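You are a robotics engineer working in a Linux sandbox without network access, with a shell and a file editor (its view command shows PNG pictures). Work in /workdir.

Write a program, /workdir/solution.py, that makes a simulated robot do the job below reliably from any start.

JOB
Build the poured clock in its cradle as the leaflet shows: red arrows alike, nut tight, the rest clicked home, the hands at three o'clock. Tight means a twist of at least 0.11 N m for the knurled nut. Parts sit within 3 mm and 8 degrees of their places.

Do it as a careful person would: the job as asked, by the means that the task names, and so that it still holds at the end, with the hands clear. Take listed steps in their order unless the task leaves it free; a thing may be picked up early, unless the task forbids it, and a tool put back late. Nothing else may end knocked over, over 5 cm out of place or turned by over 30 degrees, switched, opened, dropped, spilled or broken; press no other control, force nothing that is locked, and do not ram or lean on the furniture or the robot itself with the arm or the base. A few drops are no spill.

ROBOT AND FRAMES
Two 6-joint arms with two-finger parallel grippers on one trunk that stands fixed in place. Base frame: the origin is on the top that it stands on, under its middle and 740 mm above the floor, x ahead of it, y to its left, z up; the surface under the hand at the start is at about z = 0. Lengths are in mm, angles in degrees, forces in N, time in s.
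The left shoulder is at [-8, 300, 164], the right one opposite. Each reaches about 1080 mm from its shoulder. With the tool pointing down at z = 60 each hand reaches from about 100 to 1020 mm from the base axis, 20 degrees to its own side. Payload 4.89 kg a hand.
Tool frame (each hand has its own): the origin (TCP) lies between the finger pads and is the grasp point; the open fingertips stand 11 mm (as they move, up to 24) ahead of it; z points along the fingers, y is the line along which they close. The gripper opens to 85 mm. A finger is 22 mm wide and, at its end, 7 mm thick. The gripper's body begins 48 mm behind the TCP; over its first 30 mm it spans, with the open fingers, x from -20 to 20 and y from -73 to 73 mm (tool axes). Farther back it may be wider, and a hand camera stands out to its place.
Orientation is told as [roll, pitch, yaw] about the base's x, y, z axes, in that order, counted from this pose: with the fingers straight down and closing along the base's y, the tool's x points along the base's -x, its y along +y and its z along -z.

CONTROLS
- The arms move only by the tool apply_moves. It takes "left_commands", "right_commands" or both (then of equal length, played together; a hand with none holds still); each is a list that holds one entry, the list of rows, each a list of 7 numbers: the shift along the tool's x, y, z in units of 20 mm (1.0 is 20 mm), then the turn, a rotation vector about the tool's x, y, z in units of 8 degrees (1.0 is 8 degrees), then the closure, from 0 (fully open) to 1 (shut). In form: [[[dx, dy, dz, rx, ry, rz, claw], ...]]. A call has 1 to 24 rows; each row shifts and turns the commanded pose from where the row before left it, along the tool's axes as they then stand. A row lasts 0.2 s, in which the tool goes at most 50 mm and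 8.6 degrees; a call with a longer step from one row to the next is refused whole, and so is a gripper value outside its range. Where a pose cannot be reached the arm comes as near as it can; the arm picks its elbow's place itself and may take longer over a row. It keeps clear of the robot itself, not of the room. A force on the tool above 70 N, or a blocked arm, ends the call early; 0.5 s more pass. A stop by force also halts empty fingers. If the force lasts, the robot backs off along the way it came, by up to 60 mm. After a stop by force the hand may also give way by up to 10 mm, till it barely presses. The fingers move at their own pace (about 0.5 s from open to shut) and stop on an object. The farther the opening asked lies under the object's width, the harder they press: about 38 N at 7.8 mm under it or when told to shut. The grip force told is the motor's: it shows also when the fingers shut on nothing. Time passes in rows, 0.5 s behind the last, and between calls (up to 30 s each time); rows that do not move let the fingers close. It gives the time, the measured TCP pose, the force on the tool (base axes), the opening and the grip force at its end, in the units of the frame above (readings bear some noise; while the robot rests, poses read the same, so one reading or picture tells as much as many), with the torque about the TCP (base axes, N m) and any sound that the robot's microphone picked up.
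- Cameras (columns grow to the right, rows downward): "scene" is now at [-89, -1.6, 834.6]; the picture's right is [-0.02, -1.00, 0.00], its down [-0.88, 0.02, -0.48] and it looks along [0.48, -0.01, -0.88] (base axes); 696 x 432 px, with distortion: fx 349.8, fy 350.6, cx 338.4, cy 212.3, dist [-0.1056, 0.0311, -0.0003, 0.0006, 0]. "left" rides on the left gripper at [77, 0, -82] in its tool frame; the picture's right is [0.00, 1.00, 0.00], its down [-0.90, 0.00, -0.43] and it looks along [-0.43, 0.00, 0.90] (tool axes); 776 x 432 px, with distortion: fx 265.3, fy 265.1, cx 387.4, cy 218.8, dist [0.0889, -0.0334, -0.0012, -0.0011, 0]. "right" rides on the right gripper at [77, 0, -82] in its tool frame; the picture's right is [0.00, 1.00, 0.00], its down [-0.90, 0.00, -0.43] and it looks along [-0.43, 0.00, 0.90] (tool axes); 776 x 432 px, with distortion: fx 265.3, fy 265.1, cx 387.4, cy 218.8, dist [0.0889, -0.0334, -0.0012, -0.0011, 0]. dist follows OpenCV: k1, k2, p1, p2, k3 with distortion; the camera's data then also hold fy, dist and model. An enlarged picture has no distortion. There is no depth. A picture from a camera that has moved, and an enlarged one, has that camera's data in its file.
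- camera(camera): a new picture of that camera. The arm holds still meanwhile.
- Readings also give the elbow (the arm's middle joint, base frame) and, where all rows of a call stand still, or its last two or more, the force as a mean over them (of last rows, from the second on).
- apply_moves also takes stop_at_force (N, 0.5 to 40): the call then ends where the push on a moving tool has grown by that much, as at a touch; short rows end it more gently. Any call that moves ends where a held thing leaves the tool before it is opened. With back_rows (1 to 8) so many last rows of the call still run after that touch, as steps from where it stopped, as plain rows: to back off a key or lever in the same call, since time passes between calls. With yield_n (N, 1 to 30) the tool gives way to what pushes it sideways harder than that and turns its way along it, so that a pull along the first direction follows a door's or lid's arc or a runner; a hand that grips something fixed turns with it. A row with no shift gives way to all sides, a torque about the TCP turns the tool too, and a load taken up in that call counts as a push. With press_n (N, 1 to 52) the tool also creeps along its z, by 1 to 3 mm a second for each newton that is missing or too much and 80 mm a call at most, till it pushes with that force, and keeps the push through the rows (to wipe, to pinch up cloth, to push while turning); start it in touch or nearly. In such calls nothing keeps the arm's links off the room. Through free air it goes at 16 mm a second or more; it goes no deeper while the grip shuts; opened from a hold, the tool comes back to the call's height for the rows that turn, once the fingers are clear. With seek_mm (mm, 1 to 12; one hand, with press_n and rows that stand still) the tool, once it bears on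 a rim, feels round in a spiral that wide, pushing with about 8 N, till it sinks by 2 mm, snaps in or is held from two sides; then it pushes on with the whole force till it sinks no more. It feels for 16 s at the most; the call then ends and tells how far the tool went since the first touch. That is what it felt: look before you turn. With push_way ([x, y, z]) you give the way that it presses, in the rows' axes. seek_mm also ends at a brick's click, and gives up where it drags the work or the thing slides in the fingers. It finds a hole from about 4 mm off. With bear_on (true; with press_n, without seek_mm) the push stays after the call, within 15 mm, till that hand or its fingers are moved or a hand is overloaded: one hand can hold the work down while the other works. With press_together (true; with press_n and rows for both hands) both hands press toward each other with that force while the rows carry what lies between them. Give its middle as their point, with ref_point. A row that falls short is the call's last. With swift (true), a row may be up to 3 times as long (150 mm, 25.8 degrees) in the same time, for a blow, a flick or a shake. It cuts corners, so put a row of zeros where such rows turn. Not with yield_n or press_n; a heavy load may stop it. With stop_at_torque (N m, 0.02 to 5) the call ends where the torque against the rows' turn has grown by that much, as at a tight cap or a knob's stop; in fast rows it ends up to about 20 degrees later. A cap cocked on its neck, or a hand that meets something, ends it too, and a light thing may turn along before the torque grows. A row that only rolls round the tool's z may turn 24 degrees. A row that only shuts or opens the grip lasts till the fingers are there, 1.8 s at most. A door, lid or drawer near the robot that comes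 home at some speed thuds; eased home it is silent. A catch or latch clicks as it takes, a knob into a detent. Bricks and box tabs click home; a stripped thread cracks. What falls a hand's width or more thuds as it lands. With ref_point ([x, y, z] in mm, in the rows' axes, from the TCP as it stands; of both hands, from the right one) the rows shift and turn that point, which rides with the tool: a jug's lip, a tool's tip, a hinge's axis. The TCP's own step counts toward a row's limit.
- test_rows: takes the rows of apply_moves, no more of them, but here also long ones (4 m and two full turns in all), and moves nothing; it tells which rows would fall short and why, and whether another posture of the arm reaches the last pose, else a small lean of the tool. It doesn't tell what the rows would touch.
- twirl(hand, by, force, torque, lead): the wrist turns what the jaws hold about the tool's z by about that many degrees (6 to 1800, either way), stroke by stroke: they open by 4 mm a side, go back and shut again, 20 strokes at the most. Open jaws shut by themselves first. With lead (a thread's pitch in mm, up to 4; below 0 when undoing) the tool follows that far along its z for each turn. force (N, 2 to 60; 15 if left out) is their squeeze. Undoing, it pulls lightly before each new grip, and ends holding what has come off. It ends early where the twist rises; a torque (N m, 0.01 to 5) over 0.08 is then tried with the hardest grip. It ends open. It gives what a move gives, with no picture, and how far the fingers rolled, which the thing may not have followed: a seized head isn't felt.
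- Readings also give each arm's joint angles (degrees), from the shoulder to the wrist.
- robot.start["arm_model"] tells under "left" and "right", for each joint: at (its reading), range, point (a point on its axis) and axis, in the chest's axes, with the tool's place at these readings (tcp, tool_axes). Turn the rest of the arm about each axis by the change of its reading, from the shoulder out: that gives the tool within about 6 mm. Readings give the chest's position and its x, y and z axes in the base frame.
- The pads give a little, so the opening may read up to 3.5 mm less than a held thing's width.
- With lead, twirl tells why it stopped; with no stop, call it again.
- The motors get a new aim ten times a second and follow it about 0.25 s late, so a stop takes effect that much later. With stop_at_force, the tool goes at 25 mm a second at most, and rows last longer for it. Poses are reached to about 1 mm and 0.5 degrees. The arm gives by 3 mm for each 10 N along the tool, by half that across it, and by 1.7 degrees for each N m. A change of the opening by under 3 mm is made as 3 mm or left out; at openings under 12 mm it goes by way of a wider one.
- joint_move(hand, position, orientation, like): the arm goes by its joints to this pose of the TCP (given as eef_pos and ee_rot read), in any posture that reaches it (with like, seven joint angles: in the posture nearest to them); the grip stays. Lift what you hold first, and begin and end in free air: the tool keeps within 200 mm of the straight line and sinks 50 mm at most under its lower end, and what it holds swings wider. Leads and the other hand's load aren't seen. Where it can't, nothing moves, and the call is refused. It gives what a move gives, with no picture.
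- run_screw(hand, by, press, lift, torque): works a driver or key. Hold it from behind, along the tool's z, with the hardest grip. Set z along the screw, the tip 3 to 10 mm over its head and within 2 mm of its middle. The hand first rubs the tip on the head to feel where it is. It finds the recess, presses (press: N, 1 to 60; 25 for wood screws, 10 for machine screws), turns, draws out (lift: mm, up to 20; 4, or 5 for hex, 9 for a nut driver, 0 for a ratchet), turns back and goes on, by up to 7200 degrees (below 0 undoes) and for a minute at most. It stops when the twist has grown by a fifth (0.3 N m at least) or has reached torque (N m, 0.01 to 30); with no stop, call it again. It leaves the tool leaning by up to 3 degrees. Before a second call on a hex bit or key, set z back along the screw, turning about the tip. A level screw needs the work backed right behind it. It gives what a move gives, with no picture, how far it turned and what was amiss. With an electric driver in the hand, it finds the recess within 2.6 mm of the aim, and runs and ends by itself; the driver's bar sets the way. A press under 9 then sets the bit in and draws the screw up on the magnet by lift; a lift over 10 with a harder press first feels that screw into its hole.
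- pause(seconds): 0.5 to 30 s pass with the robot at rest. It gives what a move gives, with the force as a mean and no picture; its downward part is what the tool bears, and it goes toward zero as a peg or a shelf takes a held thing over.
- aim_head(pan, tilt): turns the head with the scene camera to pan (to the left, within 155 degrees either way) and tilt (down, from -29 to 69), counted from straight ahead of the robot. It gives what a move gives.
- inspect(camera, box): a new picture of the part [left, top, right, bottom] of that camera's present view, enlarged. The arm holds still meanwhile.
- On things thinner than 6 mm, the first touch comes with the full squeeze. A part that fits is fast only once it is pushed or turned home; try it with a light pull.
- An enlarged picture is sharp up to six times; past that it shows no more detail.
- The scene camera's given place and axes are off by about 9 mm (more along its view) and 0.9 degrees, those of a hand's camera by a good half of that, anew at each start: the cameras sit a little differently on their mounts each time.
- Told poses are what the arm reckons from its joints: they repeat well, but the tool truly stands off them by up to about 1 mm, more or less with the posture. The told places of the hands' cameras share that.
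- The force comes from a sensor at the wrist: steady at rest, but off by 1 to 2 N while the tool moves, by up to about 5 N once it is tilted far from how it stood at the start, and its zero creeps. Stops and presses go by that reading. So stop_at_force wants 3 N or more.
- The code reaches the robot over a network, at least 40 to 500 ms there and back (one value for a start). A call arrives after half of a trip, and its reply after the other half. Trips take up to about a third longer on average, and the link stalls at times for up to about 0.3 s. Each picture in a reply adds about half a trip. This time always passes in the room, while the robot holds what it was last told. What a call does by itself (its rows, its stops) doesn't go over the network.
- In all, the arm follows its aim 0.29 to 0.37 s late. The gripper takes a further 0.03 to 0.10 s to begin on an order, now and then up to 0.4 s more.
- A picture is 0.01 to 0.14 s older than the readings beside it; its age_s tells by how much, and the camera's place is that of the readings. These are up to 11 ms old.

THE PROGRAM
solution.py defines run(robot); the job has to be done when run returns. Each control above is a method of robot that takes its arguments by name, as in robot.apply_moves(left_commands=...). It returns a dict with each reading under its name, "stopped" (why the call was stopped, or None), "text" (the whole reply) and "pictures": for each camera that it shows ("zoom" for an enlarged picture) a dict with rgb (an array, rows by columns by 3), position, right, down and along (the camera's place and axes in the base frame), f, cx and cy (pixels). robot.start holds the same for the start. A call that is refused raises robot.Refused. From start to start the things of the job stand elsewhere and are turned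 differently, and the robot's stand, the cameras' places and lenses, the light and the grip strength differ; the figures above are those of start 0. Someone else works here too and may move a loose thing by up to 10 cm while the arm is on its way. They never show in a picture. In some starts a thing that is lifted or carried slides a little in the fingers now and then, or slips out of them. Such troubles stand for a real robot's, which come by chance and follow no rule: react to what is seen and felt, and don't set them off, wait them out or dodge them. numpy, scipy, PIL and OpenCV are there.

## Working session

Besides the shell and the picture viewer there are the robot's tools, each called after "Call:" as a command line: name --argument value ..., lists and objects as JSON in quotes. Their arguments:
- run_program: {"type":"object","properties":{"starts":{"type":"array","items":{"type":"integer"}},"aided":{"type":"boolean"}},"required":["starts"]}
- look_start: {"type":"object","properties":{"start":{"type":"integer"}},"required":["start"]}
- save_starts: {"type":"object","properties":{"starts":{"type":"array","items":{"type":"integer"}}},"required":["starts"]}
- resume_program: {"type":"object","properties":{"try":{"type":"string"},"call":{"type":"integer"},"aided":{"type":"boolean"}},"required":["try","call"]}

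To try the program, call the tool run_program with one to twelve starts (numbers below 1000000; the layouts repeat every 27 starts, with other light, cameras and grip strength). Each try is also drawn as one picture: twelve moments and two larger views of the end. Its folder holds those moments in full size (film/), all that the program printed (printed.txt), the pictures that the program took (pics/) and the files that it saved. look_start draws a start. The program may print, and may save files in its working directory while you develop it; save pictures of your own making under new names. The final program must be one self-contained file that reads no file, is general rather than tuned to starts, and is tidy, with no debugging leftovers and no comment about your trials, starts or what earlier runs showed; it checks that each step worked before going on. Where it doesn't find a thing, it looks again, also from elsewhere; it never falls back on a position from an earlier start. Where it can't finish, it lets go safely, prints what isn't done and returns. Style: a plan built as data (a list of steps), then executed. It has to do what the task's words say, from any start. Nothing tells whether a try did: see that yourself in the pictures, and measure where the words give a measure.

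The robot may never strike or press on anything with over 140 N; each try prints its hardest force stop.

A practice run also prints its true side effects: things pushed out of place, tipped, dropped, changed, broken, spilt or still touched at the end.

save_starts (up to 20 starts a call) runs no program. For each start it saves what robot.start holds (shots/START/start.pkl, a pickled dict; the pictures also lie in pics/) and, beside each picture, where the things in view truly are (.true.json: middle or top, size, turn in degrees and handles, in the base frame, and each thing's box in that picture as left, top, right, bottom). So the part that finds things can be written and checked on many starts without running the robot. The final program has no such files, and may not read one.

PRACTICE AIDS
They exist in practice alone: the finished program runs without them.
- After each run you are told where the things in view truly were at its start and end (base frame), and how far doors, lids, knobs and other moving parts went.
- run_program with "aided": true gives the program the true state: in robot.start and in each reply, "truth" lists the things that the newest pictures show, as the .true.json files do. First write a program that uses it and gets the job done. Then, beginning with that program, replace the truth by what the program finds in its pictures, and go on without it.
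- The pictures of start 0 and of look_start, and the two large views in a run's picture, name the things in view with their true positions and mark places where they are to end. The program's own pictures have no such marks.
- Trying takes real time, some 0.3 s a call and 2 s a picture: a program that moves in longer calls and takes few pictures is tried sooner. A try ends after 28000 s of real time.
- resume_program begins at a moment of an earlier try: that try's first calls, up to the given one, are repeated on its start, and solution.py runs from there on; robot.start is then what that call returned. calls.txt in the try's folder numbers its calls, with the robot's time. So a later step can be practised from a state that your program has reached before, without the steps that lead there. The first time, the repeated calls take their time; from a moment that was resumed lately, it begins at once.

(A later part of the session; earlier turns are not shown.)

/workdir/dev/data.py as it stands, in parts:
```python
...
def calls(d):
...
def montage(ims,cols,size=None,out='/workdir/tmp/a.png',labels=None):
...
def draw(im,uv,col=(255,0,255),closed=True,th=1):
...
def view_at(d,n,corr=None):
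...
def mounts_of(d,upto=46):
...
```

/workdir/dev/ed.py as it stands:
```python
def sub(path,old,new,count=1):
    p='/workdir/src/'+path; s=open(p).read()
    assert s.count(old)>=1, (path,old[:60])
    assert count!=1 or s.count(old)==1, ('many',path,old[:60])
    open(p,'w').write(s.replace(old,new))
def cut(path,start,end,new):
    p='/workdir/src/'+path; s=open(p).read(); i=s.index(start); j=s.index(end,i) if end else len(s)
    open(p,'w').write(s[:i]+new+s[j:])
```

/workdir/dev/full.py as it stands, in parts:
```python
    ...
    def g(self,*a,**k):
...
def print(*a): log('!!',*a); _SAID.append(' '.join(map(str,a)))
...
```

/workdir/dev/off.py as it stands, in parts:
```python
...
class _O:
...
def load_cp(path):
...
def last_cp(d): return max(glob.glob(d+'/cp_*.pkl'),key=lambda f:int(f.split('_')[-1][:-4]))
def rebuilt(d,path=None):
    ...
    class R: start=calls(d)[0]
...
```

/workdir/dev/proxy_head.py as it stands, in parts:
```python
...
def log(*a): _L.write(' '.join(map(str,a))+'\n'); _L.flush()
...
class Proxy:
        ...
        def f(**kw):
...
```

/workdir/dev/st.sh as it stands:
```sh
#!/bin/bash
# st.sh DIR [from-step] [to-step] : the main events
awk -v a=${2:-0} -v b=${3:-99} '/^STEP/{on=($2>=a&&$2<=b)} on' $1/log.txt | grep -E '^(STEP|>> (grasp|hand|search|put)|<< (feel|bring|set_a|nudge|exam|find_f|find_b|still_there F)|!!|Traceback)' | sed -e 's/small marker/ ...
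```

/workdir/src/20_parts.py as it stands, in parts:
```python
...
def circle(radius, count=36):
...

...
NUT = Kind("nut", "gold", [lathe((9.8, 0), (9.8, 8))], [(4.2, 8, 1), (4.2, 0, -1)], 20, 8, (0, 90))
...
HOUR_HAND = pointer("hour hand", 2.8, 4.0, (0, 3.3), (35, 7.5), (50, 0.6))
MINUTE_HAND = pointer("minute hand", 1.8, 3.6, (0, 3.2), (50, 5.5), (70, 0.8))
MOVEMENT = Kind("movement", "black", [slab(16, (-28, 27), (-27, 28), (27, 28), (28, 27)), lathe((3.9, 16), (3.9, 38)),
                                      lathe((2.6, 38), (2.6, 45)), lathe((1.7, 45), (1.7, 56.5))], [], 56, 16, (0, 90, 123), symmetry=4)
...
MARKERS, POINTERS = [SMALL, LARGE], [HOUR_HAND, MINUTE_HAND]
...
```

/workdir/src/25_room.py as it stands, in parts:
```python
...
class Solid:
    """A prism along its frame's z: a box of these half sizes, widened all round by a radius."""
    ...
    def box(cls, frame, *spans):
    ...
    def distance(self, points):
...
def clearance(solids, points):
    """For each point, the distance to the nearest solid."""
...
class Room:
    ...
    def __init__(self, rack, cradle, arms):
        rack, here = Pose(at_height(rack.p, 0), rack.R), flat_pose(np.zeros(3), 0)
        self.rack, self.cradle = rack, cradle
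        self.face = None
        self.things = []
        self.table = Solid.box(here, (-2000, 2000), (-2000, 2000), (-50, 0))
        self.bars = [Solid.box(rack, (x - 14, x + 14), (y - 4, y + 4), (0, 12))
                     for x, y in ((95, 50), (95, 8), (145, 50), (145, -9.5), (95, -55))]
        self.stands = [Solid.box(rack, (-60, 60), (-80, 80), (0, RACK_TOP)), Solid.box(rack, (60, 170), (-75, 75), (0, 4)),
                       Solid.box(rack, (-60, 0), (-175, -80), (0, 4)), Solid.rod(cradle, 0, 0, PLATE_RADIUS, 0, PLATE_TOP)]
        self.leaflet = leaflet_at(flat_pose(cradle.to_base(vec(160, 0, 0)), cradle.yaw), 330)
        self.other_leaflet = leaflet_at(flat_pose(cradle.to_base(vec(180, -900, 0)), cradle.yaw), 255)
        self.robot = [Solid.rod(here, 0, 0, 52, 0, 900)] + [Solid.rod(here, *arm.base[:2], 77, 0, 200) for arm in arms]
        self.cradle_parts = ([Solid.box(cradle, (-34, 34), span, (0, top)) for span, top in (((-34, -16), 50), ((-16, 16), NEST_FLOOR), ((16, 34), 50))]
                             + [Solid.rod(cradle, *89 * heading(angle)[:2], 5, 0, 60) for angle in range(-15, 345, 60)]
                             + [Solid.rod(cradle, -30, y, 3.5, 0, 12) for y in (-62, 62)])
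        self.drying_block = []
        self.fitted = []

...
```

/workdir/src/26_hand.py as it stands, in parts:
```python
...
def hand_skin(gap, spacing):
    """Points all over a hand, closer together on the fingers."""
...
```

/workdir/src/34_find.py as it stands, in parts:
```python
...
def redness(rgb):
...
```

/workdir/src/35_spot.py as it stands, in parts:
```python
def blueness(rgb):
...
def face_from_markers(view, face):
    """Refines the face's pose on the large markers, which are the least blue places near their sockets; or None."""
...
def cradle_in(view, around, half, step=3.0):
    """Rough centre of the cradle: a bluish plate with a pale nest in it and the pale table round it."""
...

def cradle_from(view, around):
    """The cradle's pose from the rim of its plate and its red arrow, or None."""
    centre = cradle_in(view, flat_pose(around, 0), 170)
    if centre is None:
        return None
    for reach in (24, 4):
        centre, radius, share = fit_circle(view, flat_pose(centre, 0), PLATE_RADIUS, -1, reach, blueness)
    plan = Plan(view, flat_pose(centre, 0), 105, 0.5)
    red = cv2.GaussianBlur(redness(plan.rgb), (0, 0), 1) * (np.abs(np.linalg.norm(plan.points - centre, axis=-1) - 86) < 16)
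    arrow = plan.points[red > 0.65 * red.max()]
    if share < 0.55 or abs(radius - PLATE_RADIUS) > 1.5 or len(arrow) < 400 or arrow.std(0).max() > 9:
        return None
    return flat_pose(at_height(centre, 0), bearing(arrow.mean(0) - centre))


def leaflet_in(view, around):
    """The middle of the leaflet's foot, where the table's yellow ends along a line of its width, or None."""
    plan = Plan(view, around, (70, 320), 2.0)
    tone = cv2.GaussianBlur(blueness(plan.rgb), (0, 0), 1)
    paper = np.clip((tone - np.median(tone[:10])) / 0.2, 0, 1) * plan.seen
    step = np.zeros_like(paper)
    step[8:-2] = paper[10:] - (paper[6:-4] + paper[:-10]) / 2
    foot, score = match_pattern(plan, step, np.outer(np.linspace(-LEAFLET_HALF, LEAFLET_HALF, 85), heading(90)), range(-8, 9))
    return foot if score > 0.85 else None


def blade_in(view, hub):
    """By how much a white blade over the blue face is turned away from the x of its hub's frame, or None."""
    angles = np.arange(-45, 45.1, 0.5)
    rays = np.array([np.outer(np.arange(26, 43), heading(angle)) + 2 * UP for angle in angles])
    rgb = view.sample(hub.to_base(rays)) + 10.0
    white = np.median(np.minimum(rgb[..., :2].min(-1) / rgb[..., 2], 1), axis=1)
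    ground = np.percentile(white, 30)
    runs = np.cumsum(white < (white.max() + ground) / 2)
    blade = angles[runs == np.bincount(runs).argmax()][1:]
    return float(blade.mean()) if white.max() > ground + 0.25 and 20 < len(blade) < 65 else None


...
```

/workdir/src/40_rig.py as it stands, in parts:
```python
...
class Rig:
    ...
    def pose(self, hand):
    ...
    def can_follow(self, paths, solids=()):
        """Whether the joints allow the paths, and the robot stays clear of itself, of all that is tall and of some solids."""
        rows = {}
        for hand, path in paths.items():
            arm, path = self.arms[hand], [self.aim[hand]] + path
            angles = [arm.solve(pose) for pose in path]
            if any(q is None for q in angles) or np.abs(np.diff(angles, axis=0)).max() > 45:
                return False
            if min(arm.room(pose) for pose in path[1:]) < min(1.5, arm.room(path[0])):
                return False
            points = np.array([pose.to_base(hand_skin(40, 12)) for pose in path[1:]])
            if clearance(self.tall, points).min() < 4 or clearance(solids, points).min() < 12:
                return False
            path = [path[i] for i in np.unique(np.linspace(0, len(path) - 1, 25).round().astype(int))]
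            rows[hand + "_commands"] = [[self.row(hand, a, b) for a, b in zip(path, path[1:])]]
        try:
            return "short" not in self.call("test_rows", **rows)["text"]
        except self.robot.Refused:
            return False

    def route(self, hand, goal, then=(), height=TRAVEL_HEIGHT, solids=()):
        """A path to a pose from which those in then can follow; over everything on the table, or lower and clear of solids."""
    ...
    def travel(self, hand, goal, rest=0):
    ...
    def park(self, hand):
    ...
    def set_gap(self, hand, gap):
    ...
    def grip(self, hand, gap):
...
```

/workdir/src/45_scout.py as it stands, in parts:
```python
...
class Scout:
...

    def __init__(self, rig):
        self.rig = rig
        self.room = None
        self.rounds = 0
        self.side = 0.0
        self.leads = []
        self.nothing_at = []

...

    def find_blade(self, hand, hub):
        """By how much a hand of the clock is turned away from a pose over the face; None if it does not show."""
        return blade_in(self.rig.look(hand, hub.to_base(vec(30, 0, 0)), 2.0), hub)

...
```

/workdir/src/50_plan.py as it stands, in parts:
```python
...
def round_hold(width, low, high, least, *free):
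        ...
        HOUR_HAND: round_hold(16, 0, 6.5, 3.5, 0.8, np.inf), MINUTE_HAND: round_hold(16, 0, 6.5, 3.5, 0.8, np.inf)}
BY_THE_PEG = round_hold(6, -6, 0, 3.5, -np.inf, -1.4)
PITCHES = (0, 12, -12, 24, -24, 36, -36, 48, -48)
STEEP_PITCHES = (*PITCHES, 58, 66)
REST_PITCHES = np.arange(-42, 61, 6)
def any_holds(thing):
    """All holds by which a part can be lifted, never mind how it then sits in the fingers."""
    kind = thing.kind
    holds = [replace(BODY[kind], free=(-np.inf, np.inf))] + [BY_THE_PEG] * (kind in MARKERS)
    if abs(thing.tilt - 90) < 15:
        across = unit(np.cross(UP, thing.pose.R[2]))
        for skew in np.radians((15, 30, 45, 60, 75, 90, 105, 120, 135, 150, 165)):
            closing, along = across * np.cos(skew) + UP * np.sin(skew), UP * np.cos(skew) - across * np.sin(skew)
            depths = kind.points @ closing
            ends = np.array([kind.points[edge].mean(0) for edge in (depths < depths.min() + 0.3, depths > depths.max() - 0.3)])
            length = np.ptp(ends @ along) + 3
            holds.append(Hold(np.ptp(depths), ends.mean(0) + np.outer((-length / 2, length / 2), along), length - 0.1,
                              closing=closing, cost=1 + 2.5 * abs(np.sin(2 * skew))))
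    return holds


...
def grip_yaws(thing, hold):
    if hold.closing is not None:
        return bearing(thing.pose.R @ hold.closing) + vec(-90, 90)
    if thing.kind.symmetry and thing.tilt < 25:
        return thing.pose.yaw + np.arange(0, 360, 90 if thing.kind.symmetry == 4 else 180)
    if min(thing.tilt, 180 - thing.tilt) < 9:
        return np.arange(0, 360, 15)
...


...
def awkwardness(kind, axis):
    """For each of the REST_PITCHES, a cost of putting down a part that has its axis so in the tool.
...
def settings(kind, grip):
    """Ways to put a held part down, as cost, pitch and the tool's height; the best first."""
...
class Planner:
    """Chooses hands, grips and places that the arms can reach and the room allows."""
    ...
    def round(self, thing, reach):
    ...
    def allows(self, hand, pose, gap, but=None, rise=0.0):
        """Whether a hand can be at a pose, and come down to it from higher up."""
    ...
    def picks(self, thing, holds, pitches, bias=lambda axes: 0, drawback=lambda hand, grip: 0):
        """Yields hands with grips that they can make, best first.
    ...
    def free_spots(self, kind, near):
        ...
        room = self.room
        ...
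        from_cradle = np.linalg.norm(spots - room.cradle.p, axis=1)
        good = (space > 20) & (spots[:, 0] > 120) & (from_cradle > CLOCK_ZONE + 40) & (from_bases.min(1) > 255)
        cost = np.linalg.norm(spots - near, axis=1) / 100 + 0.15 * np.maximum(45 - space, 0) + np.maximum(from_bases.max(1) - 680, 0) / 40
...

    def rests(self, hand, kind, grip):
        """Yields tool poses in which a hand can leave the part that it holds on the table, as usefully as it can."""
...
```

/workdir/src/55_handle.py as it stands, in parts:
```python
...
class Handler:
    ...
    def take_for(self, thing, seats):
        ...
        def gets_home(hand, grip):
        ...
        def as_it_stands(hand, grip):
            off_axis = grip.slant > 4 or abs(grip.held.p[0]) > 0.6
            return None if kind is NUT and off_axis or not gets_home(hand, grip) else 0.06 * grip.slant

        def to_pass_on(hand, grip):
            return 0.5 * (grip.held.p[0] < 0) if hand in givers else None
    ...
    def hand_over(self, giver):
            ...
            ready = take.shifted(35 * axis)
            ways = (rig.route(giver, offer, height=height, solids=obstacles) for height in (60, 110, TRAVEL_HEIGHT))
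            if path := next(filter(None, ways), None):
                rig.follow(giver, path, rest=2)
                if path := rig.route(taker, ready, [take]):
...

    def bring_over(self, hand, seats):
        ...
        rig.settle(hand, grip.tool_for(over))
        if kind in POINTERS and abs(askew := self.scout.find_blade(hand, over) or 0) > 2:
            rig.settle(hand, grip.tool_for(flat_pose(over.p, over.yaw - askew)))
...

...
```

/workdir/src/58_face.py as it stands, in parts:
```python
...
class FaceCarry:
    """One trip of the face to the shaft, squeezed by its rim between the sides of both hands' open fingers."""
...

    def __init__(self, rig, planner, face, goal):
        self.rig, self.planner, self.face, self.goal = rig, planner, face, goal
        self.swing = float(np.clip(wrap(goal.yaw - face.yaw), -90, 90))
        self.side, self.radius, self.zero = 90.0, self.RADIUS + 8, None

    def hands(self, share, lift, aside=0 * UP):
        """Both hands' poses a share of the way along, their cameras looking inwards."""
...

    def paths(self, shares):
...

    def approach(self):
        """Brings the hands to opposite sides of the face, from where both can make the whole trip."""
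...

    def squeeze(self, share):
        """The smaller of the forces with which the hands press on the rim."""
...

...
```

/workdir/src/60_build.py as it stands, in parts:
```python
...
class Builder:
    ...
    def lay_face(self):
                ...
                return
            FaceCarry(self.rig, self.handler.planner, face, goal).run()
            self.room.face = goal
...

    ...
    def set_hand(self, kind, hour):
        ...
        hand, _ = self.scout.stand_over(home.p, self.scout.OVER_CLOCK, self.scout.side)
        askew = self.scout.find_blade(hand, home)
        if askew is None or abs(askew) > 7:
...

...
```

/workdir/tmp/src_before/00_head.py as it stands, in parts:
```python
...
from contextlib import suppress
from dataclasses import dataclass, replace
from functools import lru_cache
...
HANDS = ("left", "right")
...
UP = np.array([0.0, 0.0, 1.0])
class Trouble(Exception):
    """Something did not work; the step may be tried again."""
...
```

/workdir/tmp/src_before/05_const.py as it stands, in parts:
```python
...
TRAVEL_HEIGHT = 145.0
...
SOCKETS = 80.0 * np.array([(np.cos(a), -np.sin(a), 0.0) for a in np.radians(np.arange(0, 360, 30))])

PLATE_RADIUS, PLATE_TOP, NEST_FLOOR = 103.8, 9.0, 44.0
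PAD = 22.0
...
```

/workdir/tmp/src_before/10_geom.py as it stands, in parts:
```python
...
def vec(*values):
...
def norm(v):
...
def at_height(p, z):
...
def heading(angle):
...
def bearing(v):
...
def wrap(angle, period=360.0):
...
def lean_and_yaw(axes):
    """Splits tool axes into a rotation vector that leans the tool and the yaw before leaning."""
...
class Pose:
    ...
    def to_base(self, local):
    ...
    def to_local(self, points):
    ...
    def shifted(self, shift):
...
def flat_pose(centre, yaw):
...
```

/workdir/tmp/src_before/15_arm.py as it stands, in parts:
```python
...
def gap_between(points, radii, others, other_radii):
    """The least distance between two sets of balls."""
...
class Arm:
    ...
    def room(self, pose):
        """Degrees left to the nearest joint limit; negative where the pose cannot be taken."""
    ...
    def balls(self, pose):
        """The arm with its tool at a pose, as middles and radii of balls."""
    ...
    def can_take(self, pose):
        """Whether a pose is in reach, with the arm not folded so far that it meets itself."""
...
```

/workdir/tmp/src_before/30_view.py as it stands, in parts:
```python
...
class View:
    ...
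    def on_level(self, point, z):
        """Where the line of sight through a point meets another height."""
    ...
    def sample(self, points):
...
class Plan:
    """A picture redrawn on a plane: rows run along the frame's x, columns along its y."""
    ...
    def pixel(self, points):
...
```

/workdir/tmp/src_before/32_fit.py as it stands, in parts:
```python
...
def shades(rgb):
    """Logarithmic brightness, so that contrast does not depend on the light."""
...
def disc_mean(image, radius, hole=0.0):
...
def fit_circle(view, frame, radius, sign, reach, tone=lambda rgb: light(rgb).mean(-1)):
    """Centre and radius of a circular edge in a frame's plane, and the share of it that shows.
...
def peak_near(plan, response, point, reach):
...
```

View /workdir/tmp/a.png

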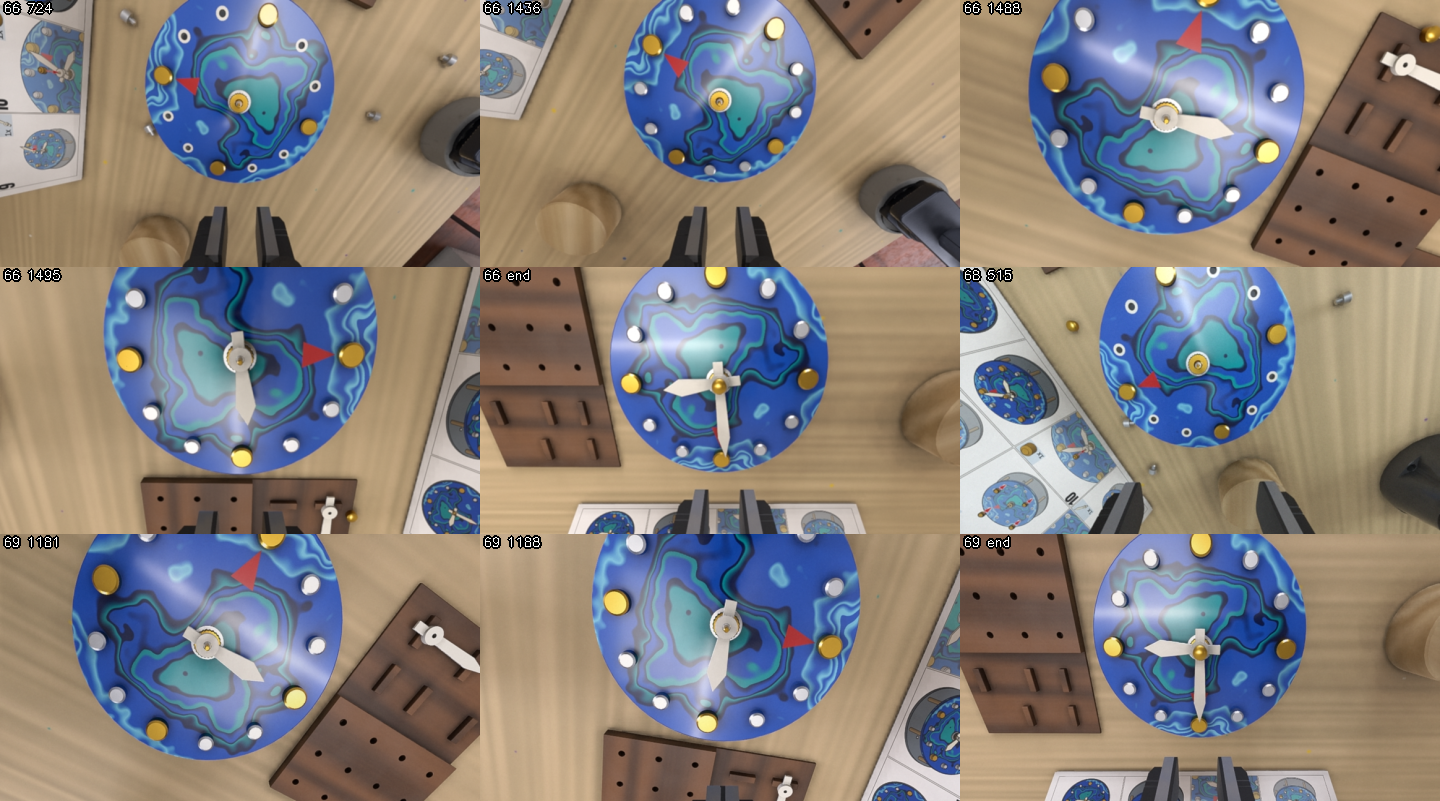

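```bash
cd /workdir; cat > tmp/a.py <<'EOF'
from off import *
ims=[]
for s,ns in ((66,(724,1436)),(68,(515,))):
    d=f'/workdir/runs/032_start{s}'; b=load_cp(last_cp(d))[0]; face=b.room.face
    for n in ns:
        view=view_at(d,n,b.rig.correction); heads=[]
        for socket in SOCKETS[::3]:
            plan = Plan(view, Pose(face.to_base(socket + 7 * UP), face.R), 24, 0.4)
            heads.append(peak_near(plan, disc_mean(np.minimum(-blueness(plan.rgb), -0.3), 9.2 / plan.step), plan.frame.p, 12))
            im=plan.rgb.clip(0,255).astype(np.uint8); draw(im,plan.pixel(heads[-1]+circle(9))[:,::-1]); ims.append(im)
        print(s,n,[(face.to_local(h)-so)[:2] for h,so in zip(heads,SOCKETS[::3])])
for s in (66,69):
    d=f'/workdir/runs/032_start{s}'; b=load_cp(last_cp(d))[0]; face=b.room.face
    L=open(d+'/log.txt',errors='ignore').read().split('\n')
    for i,l in enumerate(L):
        if l.startswith('>> find_blade'):
            n=int(L[i+1].split()[0]); view=view_at(d,n,b.rig.correction)
            step=[x for x in L[:i] if x.startswith('STEP')][-1].split()[1]; held=not any('<< bring_over' in x for x in L[max(j for j,x in enumerate(L[:i]) if x.startswith('STEP')):i])
            hub=flat_pose(at_height(face.p,105.5 if held else 82 if step=='21' else 89),face.yaw-90*(step=='21'))
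            angles = np.arange(-45, 45.1, 0.5)
            rays = np.array([np.outer(np.arange(26, 43), heading(angle)) + 2 * UP for angle in angles])
            rgb = view.sample(hub.to_base(rays)) + 10.0
            white = np.median(np.minimum(rgb[..., :2].min(-1) / rgb[..., 2], 1), axis=1)
            print(s,n,step,held,L[i+2][14:20],''.join(str(int(w*9.99)) for w in white[::2]))
            ims.append(Plan(view,hub.shifted(hub.R@vec(30,0,2)),48,0.8).rgb)
montage(ims,8,(150,150))
EOF
dev/py ../tmp/a.py
```

```text
66 724 [array([ 0. , -1.2]), array([-9.2,  6. ]), array([ 0. , -0.8]), array([-0. , -1.2])]
66 1436 [array([ 0. , -0.4]), array([-7.6,  6.8]), array([ 0. , -0.4]), array([-0.4, -0.8])]
68 515 [array([-0.4,  1.6]), array([-8.4, -8.4]), array([-0.4, -1.6]), array([-2. , -0.4])]
66 1465 21 True None 1 9988888888889899999999999999754555568999999999999999999999999999999999988888888889999999999
66 1488 21 False None 1 7777777777777777888888777777777777788899999999999999999999999999887777777777888888888888888
66 1495 21 False None 1 7777777778888888888777777778888888888999999999999999999999999999766666666555555555555555444
66 1502 21 False 5.5 1s 8888887777788888877776666666666666666789999999999999999999999999654444444444444444444444433
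66 1524 22 True 8.25 1 3222222222222222222222222222223333333343334459999999999999999964332333333333333332332222222
66 1539 22 False 1.25 1 3333333333333333333333333333333333457899999999999999999985444444444455566654433333333333333
69 1171 21 True None 1 8899999999998999899999999998766999999999999999999999999996579999999989898888888888888888888
69 1181 21 False None 1 6777777777777777888887777777777899999999999999999999999998777777777777777777778888888888888
69 1188 21 False None 1 7777777777888889888888888888889999999999999999999999999997766665555555555554444444444444444
69 1195 21 False -1.5 1 7777777777777888776666666666666799999999999999999999999996554444444444444444444444443333333
69 1216 22 True 1.0 1s 2222222222222222222222222222222222333499999999999999999222222233322222332233322322222222222
69 1235 22 False 1.25 1 3333333333333333333333333333333333345799999999999999999865444444444445556654433333333333333
```

View /workdir/tmp/a.png

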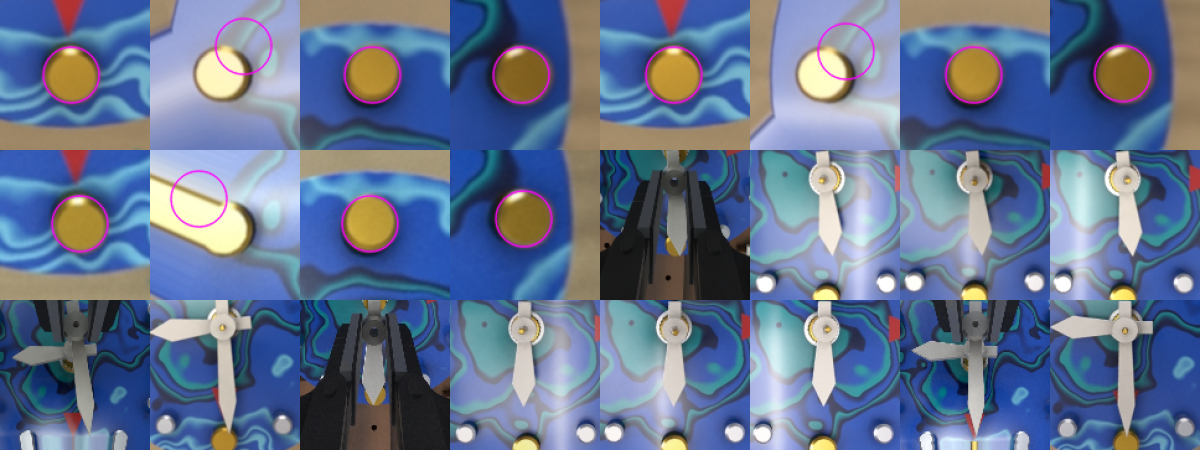

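```bash
cd /workdir; cat > tmp/e.py <<'EOF'
from ed import *
sub('34_find.py','disc_mean(np.minimum(-blueness(plan.rgb), -0.3), 9.2 / plan.step)','disc_mean(np.clip(-blueness(plan.rgb), -0.4, 0.0), 9.2 / plan.step)')
cut('34_find.py','def cradle_from(','def leaflet_in(','''def nest_yaw(view, rough):
    """Refines the cradle's yaw on the outer edges of the nest's pale corners."""
    def edges(yaw, reach):
        side = np.array([(along, reach, NEST_TOP) for along in (*range(-32, -18), *range(19, 33))])
        return blueness(view.sample(np.concatenate([flat_pose(rough.p, yaw + angle).to_base(side) for angle in range(0, 360, 90)])))

    yaws = rough.yaw + np.arange(-10, 10.1, 0.2)
    return max(yaws, key=lambda yaw: sum(edges(yaw, 34 + off).mean() - edges(yaw, 34 - off).mean() for off in (0.5, 1, 1.5, 2)))


def cradle_from(view, around):
    """The cradle's pose from the rim of its plate, its red arrow and its nest, or None."""
    centre = cradle_in(view, flat_pose(around, 0), 170)
    if centre is None:
        return None
    for reach in (24, 4):
        centre, radius, share = fit_circle(view, flat_pose(centre, 0), PLATE_RADIUS, -1, reach, blueness)
    plan = Plan(view, flat_pose(centre, 0), 105, 0.5)
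    red = cv2.GaussianBlur(redness(plan.rgb), (0, 0), 1) * (np.abs(np.linalg.norm(plan.points - centre, axis=-1) - 86) < 16)
    arrow = plan.points[red > 0.65 * red.max()]
    if share < 0.55 or abs(radius - PLATE_RADIUS) > 1.5 or red.max() < 0.45 or len(arrow) < 50 or arrow.std(0).max() > 9:
        return None
    rough = flat_pose(at_height(centre, 0), bearing(arrow.mean(0) - centre))
    return flat_pose(rough.p, nest_yaw(view, rough))


''')
s=open('/workdir/src/34_find.py').read(); i=s.index('def blade_in(')
open('/workdir/src/34_find.py','w').write(s[:i]+'''def blade_in(view, kind, hub):
    """By how much the white blade of a clock's hand is turned away from the x of its hub's frame, or None."""
    corners = kind.pieces[1][3::4]
    along = np.arange(16, corners[-1, 0] - 3)
    edge = np.column_stack([along, np.interp(along, *corners[:, :2].T), np.full(len(along), 2)])

    def whiteness(angle, wider):
        points = np.concatenate([(edge + (0, wider, 0)) * (1, side, 1) for side in (-1, 1)])
        return shades(view.sample(flat_pose(hub.p, hub.yaw + angle).to_base(points))) @ (2, 0, -1)

    angles = np.arange(-45, 45.1, 0.5)
    scores = np.array([np.tanh((whiteness(angle, -1.5) - whiteness(angle, 1.5)) / 0.15).mean() for angle in angles])
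    return float(angles[scores > 0.9 * scores.max()].mean()) if scores.max() > 0.6 else None


''')
sub('05_const.py','PLATE_RADIUS, PLATE_TOP, NEST_FLOOR = 103.8, 9.0, 44.0','PLATE_RADIUS, PLATE_TOP, NEST_FLOOR, NEST_TOP = 103.8, 9.0, 44.0, 50.0')
sub('25_room.py','''        self.cradle_parts = ([Solid.box(cradle, (-34, 34), span, (0, top)) for span, top in (((-34, -16), 50), ((-16, 16), NEST_FLOOR), ((16, 34), 50))]
''','''        nest = ((-34, -16), NEST_TOP), ((-16, 16), NEST_FLOOR), ((16, 34), NEST_TOP)
        self.cradle_parts = ([Solid.box(cradle, (-34, 34), span, (0, top)) for span, top in nest]
''')
sub('45_scout.py','def find_blade(self, hand, hub):','def find_blade(self, hand, kind, hub):')
sub('45_scout.py','2.0), hub)','2.0), kind, hub)')
sub('55_handle.py','find_blade(hand, over)','find_blade(hand, kind, over)')
sub('60_build.py','find_blade(hand, home)','find_blade(hand, kind, home)')
sub('55_handle.py','''            off_axis = grip.slant > 4 or abs(grip.held.p[0]) > 0.6
            return None if kind is NUT and off_axis or not gets_home(hand, grip) else 0.06 * grip.slant
''','''            off_axis = grip.slant > 4 or abs(grip.held.p[0]) > 0.6
            blade_hidden = kind in POINTERS and grip.held.R[0, 0] < 0
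            return None if kind is NUT and off_axis or not gets_home(hand, grip) else 0.06 * grip.slant + 3 * blade_hidden
''')
# bush
sub('50_plan.py','''BY_THE_PEG = round_hold(6, -6, 0, 3.5, -np.inf, -1.4)
''','''BY_THE_PEG = round_hold(6, -6, 0, 3.5, -np.inf, -1.4)
BY_THE_BUSH = replace(round_hold(7.8, 18, 38, 10, 17.5, np.inf), cost=4)
''')
sub('50_plan.py','+ [BY_THE_PEG] * (kind in MARKERS)','+ [BY_THE_PEG] * (kind in MARKERS) + [BY_THE_BUSH] * (kind is MOVEMENT)')
sub('50_plan.py','if thing.kind.symmetry and thing.tilt < 25:','if thing.kind.symmetry and thing.tilt < 25 and hold is not BY_THE_BUSH:')
sub('50_plan.py','(spots[:, 0] > 120)','(spots[:, 0] > 150)')
# route start
sub('40_rig.py','''            points = np.array([pose.to_base(hand_skin(40, 12)) for pose in path[1:]])
            if clearance(self.tall, points).min() < 4 or clearance(solids, points).min() < 12:
                return False
''','''            first, *points = [pose.to_base(hand_skin(40, 12)) for pose in path]
            if clearance(self.tall, points).min() < 4:
                return False
            if any(solid.distance(points).min() < min(12, solid.distance(first).min() - 1) for solid in solids):
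                return False
''')
sub('55_handle.py','''            ways = (rig.route(giver, offer, height=height, solids=obstacles) for height in (60, 110, TRAVEL_HEIGHT))
            if path := next(filter(None, ways), None):
''','''            low_ways = (rig.route(giver, offer, height=height, solids=obstacles) for height in (60, 110))
            if path := next(filter(None, low_ways), None) or rig.route(giver, offer):
''')
# face
cut('58_face.py','    def __init__(','    def hands(','''    def __init__(self, rig, planner, face, goal):
        self.rig, self.planner, self.face, self.goal = rig, planner, face, goal
        self.swing, self.side, self.radius, self.zero = 0.0, 90.0, self.RADIUS + 8, None

''')
cut('58_face.py','    def approach(','    def squeeze(','''    def trip(self):
        """Both hands' paths from the face's place to the shaft, as close together as they may come."""
        self.radius = self.RADIUS - 10
        ends, way = (self.hands(0, 0), self.hands(1, 0)), self.paths(self.shares)
        self.radius = self.RADIUS + 8
        return {h: [ends[0][h], *way[h], ends[1][h]] for h in HANDS}

    def has_room(self):
        """Whether both hands can come down at either end of the trip, and the arms stay apart on it."""
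        arms, trip = self.rig.arms, self.trip()
        return (all(self.planner.allows(h, self.hands(share, 0)[h], self.GAP, rise=70) for share, h in product((0, 1), HANDS))
                and all(arms[h].can_take(pose) for h in HANDS for pose in trip[h])
                and all(gap_between(*arms["left"].balls(left), *arms["right"].balls(right)) > 40
                        for left, right in zip(trip["left"], trip["right"])))

    def approach(self):
        """Brings the hands to opposite sides of the face, from where they can turn it as far as may be on the trip."""
        rig, wanted = self.rig, np.clip(wrap(self.goal.yaw - self.face.yaw), -90, 90)
        for self.swing, self.side in product(wanted * vec(1, 0.6, 0.3, 0), sorted(range(20, 161, 10), key=lambda side: abs(side - 90))):
            with suppress(Trouble):
                if self.has_room():
                    for hand in HANDS:
                        rig.park(hand)
                    for hand in HANDS:
                        rig.set_gap(hand, self.GAP)
                        rig.travel(hand, self.hands(0, 70)[hand], rest=2)
                    if rig.can_follow(self.trip()):
                        return
        raise Trouble("the hands cannot reach round the face")

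''')
EOF
dev/py ../tmp/e.py; cat > tmp/a.py <<'EOF'
from off import *
for d in sorted(glob.glob('/workdir/runs/029_start*')+glob.glob('/workdir/runs/032_start*')):
    try: m=load_cp(last_cp(d))[0].rig.correction if not d.endswith(('64','61')) else mounts_of(d)[0]
    except Exception as e: print(d,e); continue
    out=[]
    for c in calls(d)[1][:64]:
        if c[1]=='inspect' and c[2]['camera']!='scene' and abs((c[2]['box'][2]-c[2]['box'][0])-776/1.2)<1:
            v=view_at(d,c[0],m); p=v.on_level(v.camera.p+v.camera.R[:,2]*100,9) if 0 else None
            st=[k for k in calls(d)[1] if k[0]<c[0] and isinstance(k[3],dict) and 'time_s' in k[3]][-1][3]
            r=cradle_from(v,at_height(st[c[2]['camera']+'_eef_pos'],9)); out.append(r and f'{r.p[0]:.1f},{r.p[1]:.1f},{r.yaw:.1f}')
    print(d[-2:],out[:4])
for d in sorted(glob.glob('/workdir/runs/029_start*')+glob.glob('/workdir/runs/032_start*')):
    L=open(d+'/log.txt',errors='ignore').read().split('\n'); b=None; o=[]
    for i,l in enumerate(L):
        if l.startswith('>> find_blade'):
            b=b or load_cp(last_cp(d))[0]; face=b.room.face
            n=int(L[i+1].split()[0]); view=view_at(d,n,b.rig.correction)
            step=[x for x in L[:i] if x.startswith('STEP')][-1].split()[1]; held=not any('<< bring_over' in x for x in L[max(j for j,x in enumerate(L[:i]) if x.startswith('STEP')):i])
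            hub=flat_pose(at_height(face.p,105.5 if held else 82 if step=='21' else 89),face.yaw-90*(step=='21'))
            r=blade_in(view,HOUR_HAND if step=='21' else MINUTE_HAND,hub); o.append(f"{step}{'h'*held} {L[i+2].split()[2][:5]}>{r and round(r,1)}")
        if l.startswith('>> find_face_by'):
            b=b or load_cp(last_cp(d))[0]; n=int([x for x in L[i:i+12] if 'inspe' in x][0].split()[0]); r=face_from_markers(view_at(d,n,b.rig.correction),b.room.face); o.append(f'F{r and round(r.yaw,1)}')
    if o: print(d[-2:],' | '.join(o))
EOF
dev/py ../tmp/a.py
```

```text
55 ['359.5,109.7,0.1', '359.3,110.1,-0.1']
56 ['361.3,60.0,0.0', '360.6,60.7,-0.3']
57 ['310.1,59.9,-0.0', '309.5,61.0,-0.4']
58 ['359.2,59.6,0.3', '359.1,60.1,0.1']
59 ['360.1,-39.7,0.0', '359.5,-39.1,-0.1']
60 ['310.5,59.4,0.2', '310.3,59.9,-0.0']
61 []
62 ['360.1,110.4,0.1', '359.4,110.9,0.1']
63 ['360.0,9.5,-0.1', '359.8,9.8,-0.2']
67 ['310.0,109.9,-0.0', '309.7,110.4,-0.2']
72 ['360.2,109.5,0.0', '360.0,110.5,-0.4']
75 ['310.4,59.7,0.3', '309.8,60.3,-0.0']
64 [None, None, None, None]
65 ['360.6,109.1,0.2', '360.3,110.3,-0.0']
66 ['309.7,60.6,-0.6', '309.4,60.9,-0.7']
68 ['360.0,108.8,0.4', '359.5,110.4,0.2']
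69 ['310.5,59.8,-0.3', '310.5,60.5,-0.6']
70 ['360.9,210.1,-0.6', '360.3,210.5,-1.4']
55 F-4.0 | F-3.4 | F-3.3
57 F1.1
58 F-4.5 | F-2.6 | F-3.1Traceback (most recent call last):
  File "/workdir/dev/../tmp/e.py", line 2, in <module>
    sub('34_find.py','disc_mean(np.minimum(-blueness(plan.rgb), -0.3), 9.2 / plan.step)','disc_mean(np.clip(-blueness(plan.rgb), -0.4, 0.0), 9.2 / plan.step)')
    ~~~^^^^^^^^^^^^^^^^^^^^^^^^^^^^^^^^^^^^^^^^^^^^^^^^^^^^^^^^^^^^^^^^^^^^^^^^^^^^^^^^^^^^^^^^^^^^^^^^^^^^^^^^^^^^^^^^^^^^^^^^^^^^^^^^^^^^^^^^^^^^^^^^^^^^^^^^
  File "/workdir/dev/ed.py", line 3, in sub
    assert s.count(old)>=1, (path,old[:60])
           ^^^^^^^^^^^^^^^
AssertionError: ('34_find.py', 'disc_mean(np.minimum(-blueness(plan.rgb), -0.3), 9.2 / plan.')
Traceback (most recent call last):
  File "/workdir/dev/../tmp/a.py", line 20, in <module>
    r=blade_in(view,HOUR_HAND if step=='21' else MINUTE_HAND,hub); o.append(f"{step}{'h'*held} {L[i+2].split()[2][:5]}>{r and round(r,1)}")
TypeError: blade_in() takes 2 positional arguments but 3 were given
```

```bash
cd /workdir; python3 - <<'EOF'
s=open('tmp/e.py').read()
s=s.replace("sub('34_find.py'","sub('35_spot.py'").replace("cut('34_find.py'","cut('35_spot.py'")
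s=s.replace("""s=open('/workdir/src/34_find.py').read(); i=s.index('def blade_in(')
open('/workdir/src/34_find.py','w').write(s[:i]+'''def""","""cut('35_spot.py','def blade_in(','# ---------------------------------------------------------------- finding the loose parts','''def""")
open('tmp/e.py','w').write(s)
EOF
dev/py ../tmp/e.py && dev/py ../tmp/a.py
```

```text
55 ['359.5,109.7,-0.1', '359.3,110.1,-0.1']
56 ['361.3,60.0,0.0', '360.6,60.7,-0.1']
57 ['310.1,59.9,-0.2', '309.5,61.0,-0.4']
58 ['359.2,59.6,0.3', '359.1,60.1,0.1']
59 ['360.1,-39.7,0.0', '359.5,-39.1,-0.1']
60 ['310.5,59.4,-0.0', '310.3,59.9,-0.0']
61 []
62 ['360.1,110.4,0.3', '359.4,110.9,0.1']
63 ['360.0,9.5,-0.3', '359.8,9.8,-0.2']
67 ['310.0,109.9,-0.0', '309.7,110.4,-0.2']
72 ['360.2,109.5,-0.2', '360.0,110.5,-0.2']
75 ['310.4,59.7,0.3', '309.8,60.3,0.2']
64 ['360.2,10.0,-0.2', '359.2,10.4,-0.4', '359.3,9.6,-0.3', '360.0,10.3,-0.4']
65 ['360.6,109.1,0.2', '360.3,110.3,-0.0']
66 ['309.7,60.6,-0.2', '309.4,60.9,-0.5']
68 ['360.0,108.8,0.2', '359.5,110.4,0.4']
69 ['310.5,59.8,-2.1', '310.5,60.5,-0.8']
70 ['360.9,210.1,0.2', '360.3,210.5,0.0']
55 F-4.0 | F-3.3 | F-3.3
57 F1.0
58 F-3.9 | F-2.4 | F-2.2
59 F0.7 | F-0.4 | 21h 0.25>0.5 | 21 -3.25>-3.2 | 22h None>-0.9 | 22 1.5>0.5
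63 F-5.1 | F-2.9 | F-2.5 | F-2.8 | F-2.1 | 21h -1.0>-1.0 | 21 -1.25>-0.8 | 22h -0.75>-0.7 | 22 0.0>0.5
67 F-2.0
72 F-5.5 | F-5.4 | F-5.4 | F-4.2 | F-3.8
66 F1.0 | F0.9 | F1.1 | F1.1 | 21h None>2.5 | 21 None>5.5 | 21 None>5.5 | 21 5.5>5.8 | 22h 8.25>8.2 | 22 1.25>0.8
68 F0.4 | F0.5
69 F-1.0 | F-1.4 | 21h None>-3.0 | 21 None>-1.2 | 21 None>-1.0 | 21 -1.5>-1.0 | 22h 1.0>0.0 | 22 1.25>1.0
```

```bash
cd /workdir; cat > tmp/e.py <<'EOF'
from ed import *
sub('35_spot.py','sum(edges(yaw, 34 + off).mean() - edges(yaw, 34 - off).mean() for off in (0.5, 1, 1.5, 2))','sum(np.tanh((edges(yaw, 34 + off) - edges(yaw, 34 - off)) / 0.3).mean() for off in (0.5, 1, 1.5))')
EOF
dev/py ../tmp/e.py; sed -i '/^for d in sorted/{x;s/^/x/;/xx/{x;Q};x}' tmp/a.py; dev/py ../tmp/a.py | sed -e "s/'[0-9.-]*,[0-9.-]*,//g" | tr -d "'" | tr '\n' ' '; cat > tmp/b.py <<'EOF'
from off import *
d='/workdir/runs/032_start65'
b=load_cp(last_cp(d))[0]; rig,room,pl=b.rig,b.room,b.handler.planner
rig.aim={h:rig.lay_by[h][-1] for h in HANDS}
t=[t for t in room.things if t.kind is MOVEMENT][0]; print()
for p in (t.pose.p,vec(207,366,0),vec(150,330,0),vec(200,420,0),vec(220,300,0)):
    t.pose=Pose(at_height(p,0),t.pose.R); t0=time.time()
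    bias=lambda axes: awkwardness(t.kind, t.pose.R[:, 2] @ axes).min()
    r=next(pl.picks(t,any_holds(t),STEEP_PITCHES,bias,lambda h,g:settings(t.kind, g)[0][0] - bias(g.pose.R)),None)
    print(p,r and (r[0],r[1].hold.width,lean_and_yaw(r[1].pose.R),r[1].held.p,next(pl.rests(r[0],t.kind,r[1]),None) is not None),round(time.time()-t0))
for d in ('032_start70','029_start56','029_start75','032_start65'):
    d='/workdir/runs/'+d; cps=sorted(glob.glob(d+'/cp_*'),key=lambda f:int(f.split('_')[-1][:-4])); rig,room,pl,b=rebuilt(d,cps[2])
    fc=FaceCarry(rig,pl,room.face,flat_pose(at_height(room.cradle.p,69),2)); w=np.clip(wrap(2-room.face.yaw),-90,90); room.things=[t for t in room.things if t.kind is not MOVEMENT]
    print(d[-2:],room.face.p,room.cradle.p,round(w),[(int(fc.swing),fc.side) for fc.swing,fc.side in product(w*vec(1,.6,.3,0),range(20,161,10)) if fc.has_room()][:12])
EOF
dev/py ../tmp/b.py
```

```text
55 [-0.1, -0.1] 56 [-0.4, -0.1] 57 [-0.2, -0.4] 58 [0.3, 0.1] 59 [0.0, -0.1] 60 [0.2, -0.0] 61 [] 62 [0.3, 0.1] 63 [-0.1, -0.2] 67 [-0.0, 0.2] 72 [-0.2, -0.4] 75 [0.3, 0.2] 64 [-0.2, -0.6, -0.3, -0.4] 65 [0.2, -0.0] 66 [0.4, -0.7] 68 [0.4, 0.4] 69 [-2.1, -0.8] 70 [0.2, 0.0] 
[179.56 346.24  -0.25] ('left', 7.8, (array([12.  , 20.78,  0.  ]), 149.99999998945304), array([13.72,  0.  , 42.54]), True) 5
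[207. 366.   0.] ('left', 7.8, (array([16.97, 16.97,  0.  ]), -45.000000008611586), array([-13.82,  -0.  ,  42.5 ]), True) 5
[150. 330.   0.] ('left', 7.8, (array([34.77,  9.32,  0.  ]), 104.99999999518168), array([19.23,  0.  , 40.29]), True) 6
[200. 420.   0.] ('left', 7.8, (array([ 0., 24.,  0.]), 179.9999999878214), array([12.65, -0.  , 42.97]), True) 4
[220. 300.   0.] ('left', 7.8, (array([8.49, 8.49, 0.  ]), -45.00000000425824), array([-5.21, -0.  , 43.38]), True) 3
70 [416.55 398.79  69.05] [360.58 210.28   0.  ] -54 [(-16, 130), (-16, 140), (0, 130), (0, 140), (0, 150)]
56 [316.53 358.67  69.22] [360.93  60.35   0.  ] -25 [(-25, 60), (-25, 70), (-25, 80), (-15, 60), (-15, 70), (-15, 80), (-15, 90), (-7, 70), (-7, 80), (-7, 90), (0, 70), (0, 80)]
75 [327.54 351.23  69.06] [310.08  60.1    0.  ] -74 [(-74, 50), (-74, 60), (-74, 70), (-44, 50), (-44, 60), (-44, 70), (-44, 80), (-22, 60), (-22, 70), (-22, 80), (-22, 90), (0, 70)]
65 [380.63 338.7   69.01] [360.48 109.67   0.  ] -50 [(-49, 40), (-49, 50), (-49, 60), (-49, 70), (-49, 80), (-49, 100), (-49, 110), (-49, 120), (-49, 160), (-29, 50), (-29, 60), (-29, 70)]
```

```bash
cd /workdir; cat > tmp/b.py <<'EOF'
from off import *
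d='/workdir/runs/032_start70'
cps=sorted(glob.glob(d+'/cp_*'),key=lambda f:int(f.split('_')[-1][:-4])); rig,room,pl,b=rebuilt(d,cps[-1])
room.things=[t for t in room.things if t.kind is not MOVEMENT]
fc=FaceCarry(rig,pl,room.face,flat_pose(at_height(room.cradle.p,69),2)); fc.swing=0
for fc.side in range(20,161,20):
    T=fc.trip(); print(fc.side,[int(pl.allows(h,fc.hands(s,0)[h],60,rise=70)) for s,h in product((0,1),HANDS)],[round(gap_between(*rig.arms['left'].balls(T['left'][i]),*rig.arms['right'].balls(T['right'][i]))) for i in (0,-1) if all(rig.arms[h].room(T[h][i])>0 for h in HANDS)])
room.face=flat_pose(at_height(room.cradle.p,69),40)
fc=FaceCarry(rig,pl,room.face,flat_pose(at_height(room.cradle.p,69),2)); w=-38
print([(int(fc.swing),fc.side) for fc.swing,fc.side in product(w*vec(1,.6,.3,0),range(20,161,10)) if fc.has_room()][:12])
d='/workdir/runs/032_start69'; m=load_cp(last_cp(d))[0].rig.correction; ims=[]
for c in calls(d)[1][:64]:
    if c[1]=='inspect' and c[2]['camera']!='scene' and abs((c[2]['box'][2]-c[2]['box'][0])-776/1.2)<1:
        v=view_at(d,c[0],m); pln=Plan(v,flat_pose(vec(310.5,60,50),0),55,0.3); im=pln.rgb.clip(0,255).astype(np.uint8); draw(im,pln.pixel(vec(310.5,60,50)+np.array([(34,34,0),(34,-34,0),(-34,-34,0),(-34,34,0)]))[:,::-1]); ims.append(im)
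montage(ims[:2],2)
EOF
dev/py ../tmp/b.py
```

```text
20 [0, 0, 1, 1] [26]
40 [1, 0, 0, 1] [13, 53]
60 [1, 1, 0, 1] [36, 85]
80 [1, 0, 0, 1] [65, 108]
100 [1, 1, 0, 1] [95, 113]
120 [1, 1, 0, 1] [112, 113]
140 [1, 1, 1, 1] [113, 112]
160 [1, 0, 1, 1] [103, 96]
[(-38, 50), (-38, 60), (-38, 70), (-38, 80), (-38, 90), (-38, 100), (-38, 110), (-38, 120), (-38, 130), (-38, 140), (-38, 150), (-38, 160)]
```

View /workdir/tmp/a.png

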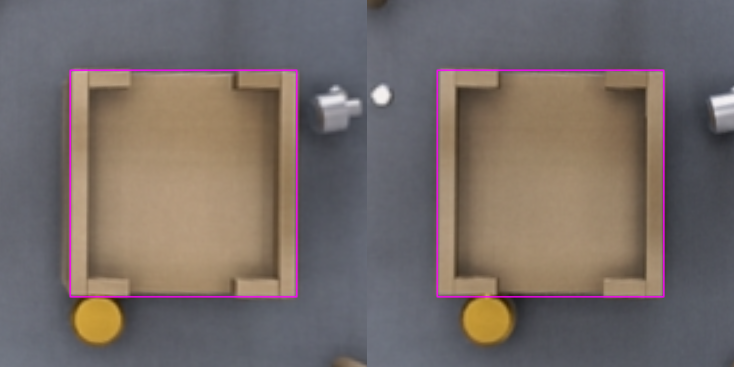

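```bash
cd /workdir; cat > tmp/e.py <<'EOF'
from ed import *
cut('35_spot.py','def nest_yaw(','def cradle_from(','''def nest_yaw(view, rough):
    """Refines the cradle's yaw on the outer and inner edges of the nest's corners."""
    def tones(yaw, off):
        side = [(way * along, reach + off, NEST_TOP) for reach in (28.8, 34) for along in np.arange(18, reach - 1, 0.5) for way in (-1, 1)]
        return shades(view.sample(np.concatenate([flat_pose(rough.p, yaw + angle).to_base(side) for angle in range(0, 360, 90)])))

    def contrast(yaw):
        return sum(np.tanh(np.linalg.norm(tones(yaw, off) - tones(yaw, -off), axis=-1) / 0.4).mean() for off in (0.5, 1, 1.5))

    return max(rough.yaw + np.arange(-10, 10.1, 0.2), key=contrast)


''')
sub('58_face.py','''    def __init__(self, rig, planner, face, goal):
        self.rig, self.planner, self.face, self.goal = rig, planner, face, goal
''','''    def __init__(self, rig, room, goal):
        self.rig, self.planner, self.face, self.goal = rig, Planner(rig, copy(room)), room.face, goal
        self.planner.room.face = None
''')
sub('60_build.py','FaceCarry(self.rig, self.handler.planner, face, goal)','FaceCarry(self.rig, self.room, goal)')
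sub('00_head.py','from dataclasses','from copy import copy\nfrom dataclasses')
EOF
dev/py ../tmp/e.py;  dev/py ../tmp/a.py | sed -e "s/'[0-9.-]*,[0-9.-]*,//g" | tr -d "'" | tr '\n' ' '; cat > tmp/b.py <<'EOF'
from off import *
d='/workdir/runs/032_start70'
cps=sorted(glob.glob(d+'/cp_*'),key=lambda f:int(f.split('_')[-1][:-4])); rig,room,pl,b=rebuilt(d,cps[-1])
room.things=[t for t in room.things if t.kind is not MOVEMENT]
fc=FaceCarry(rig,room,flat_pose(at_height(room.cradle.p,69),2)); w=-54.5
print([(int(fc.swing),fc.side) for fc.swing,fc.side in product(w*vec(1,.6,.3,0),range(20,161,10)) if fc.has_room()][:12])
EOF
dev/py ../tmp/b.py;  W=150 dev/st.sh runs/032_start66 | grep -B3 -A2 'no place' | cut -c1-150 | head -40
```

```text
55 [0.1, -0.1] 56 [0.0, -0.1] 57 [-0.2, -0.2] 58 [0.1, 0.3] 59 [0.0, -0.1] 60 [0.2, 0.2] 61 [] 62 [0.1, 0.1] 63 [-0.1, -0.2] 67 [-0.2, -0.0] 72 [0.0, -0.2] 75 [0.1, 0.4] 64 [-0.0, -0.2, -0.5, -0.2] 65 [0.2, 0.2] 66 [-0.4, -0.3] 68 [0.4, 0.4] 69 [-0.3, -0.4] 70 [0.2, -0.2] [(-54, 60), (-54, 70), (-54, 90), (-54, 100), (-54, 110), (-54, 120), (-32, 70), (-32, 80), (-32, 100), (-32, 110), (-32, 120), (-32, 130)]
ex sm [85.3 -70.0 6.6] t90 b179 fit0.45 9s
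>> grasp right sm [85.3 -70.0 6.6] t90 b179 fit0.45 w6.0 gap15 skew0.0 lean0 held[-13.0 -0.0 19.0] at[99.5 -70.2 25.6]
>> hand_over right
!! the hands have no place to meet
>> put_down right
ex sm [128.0 -76.4 6.4] t90 b-1 fit0.53 11s
>> grasp right sm [128.0 -76.4 6.4] t90 b-1 fit0.53 w6.0 gap15 skew0.0 lean0 held[-13.0 -0.0 19.0] at[113.8 -76.2 25.4]
>> hand_over right
!! the hands have no place to meet
>> put_down right
ex sm [128.6 -74.7 6.4] t90 b0 fit0.50 10s
>> grasp right sm [128.6 -74.7 6.4] t90 b0 fit0.50 w6.0 gap15 skew0.0 lean0 held[-13.0 -0.0 19.0] at[114.3 -74.8 25.5]
>> hand_over right
!! the hands have no place to meet
>> put_down right
ex sm [127.5 -76.7 6.4] t90 b6 fit0.53 11s
```

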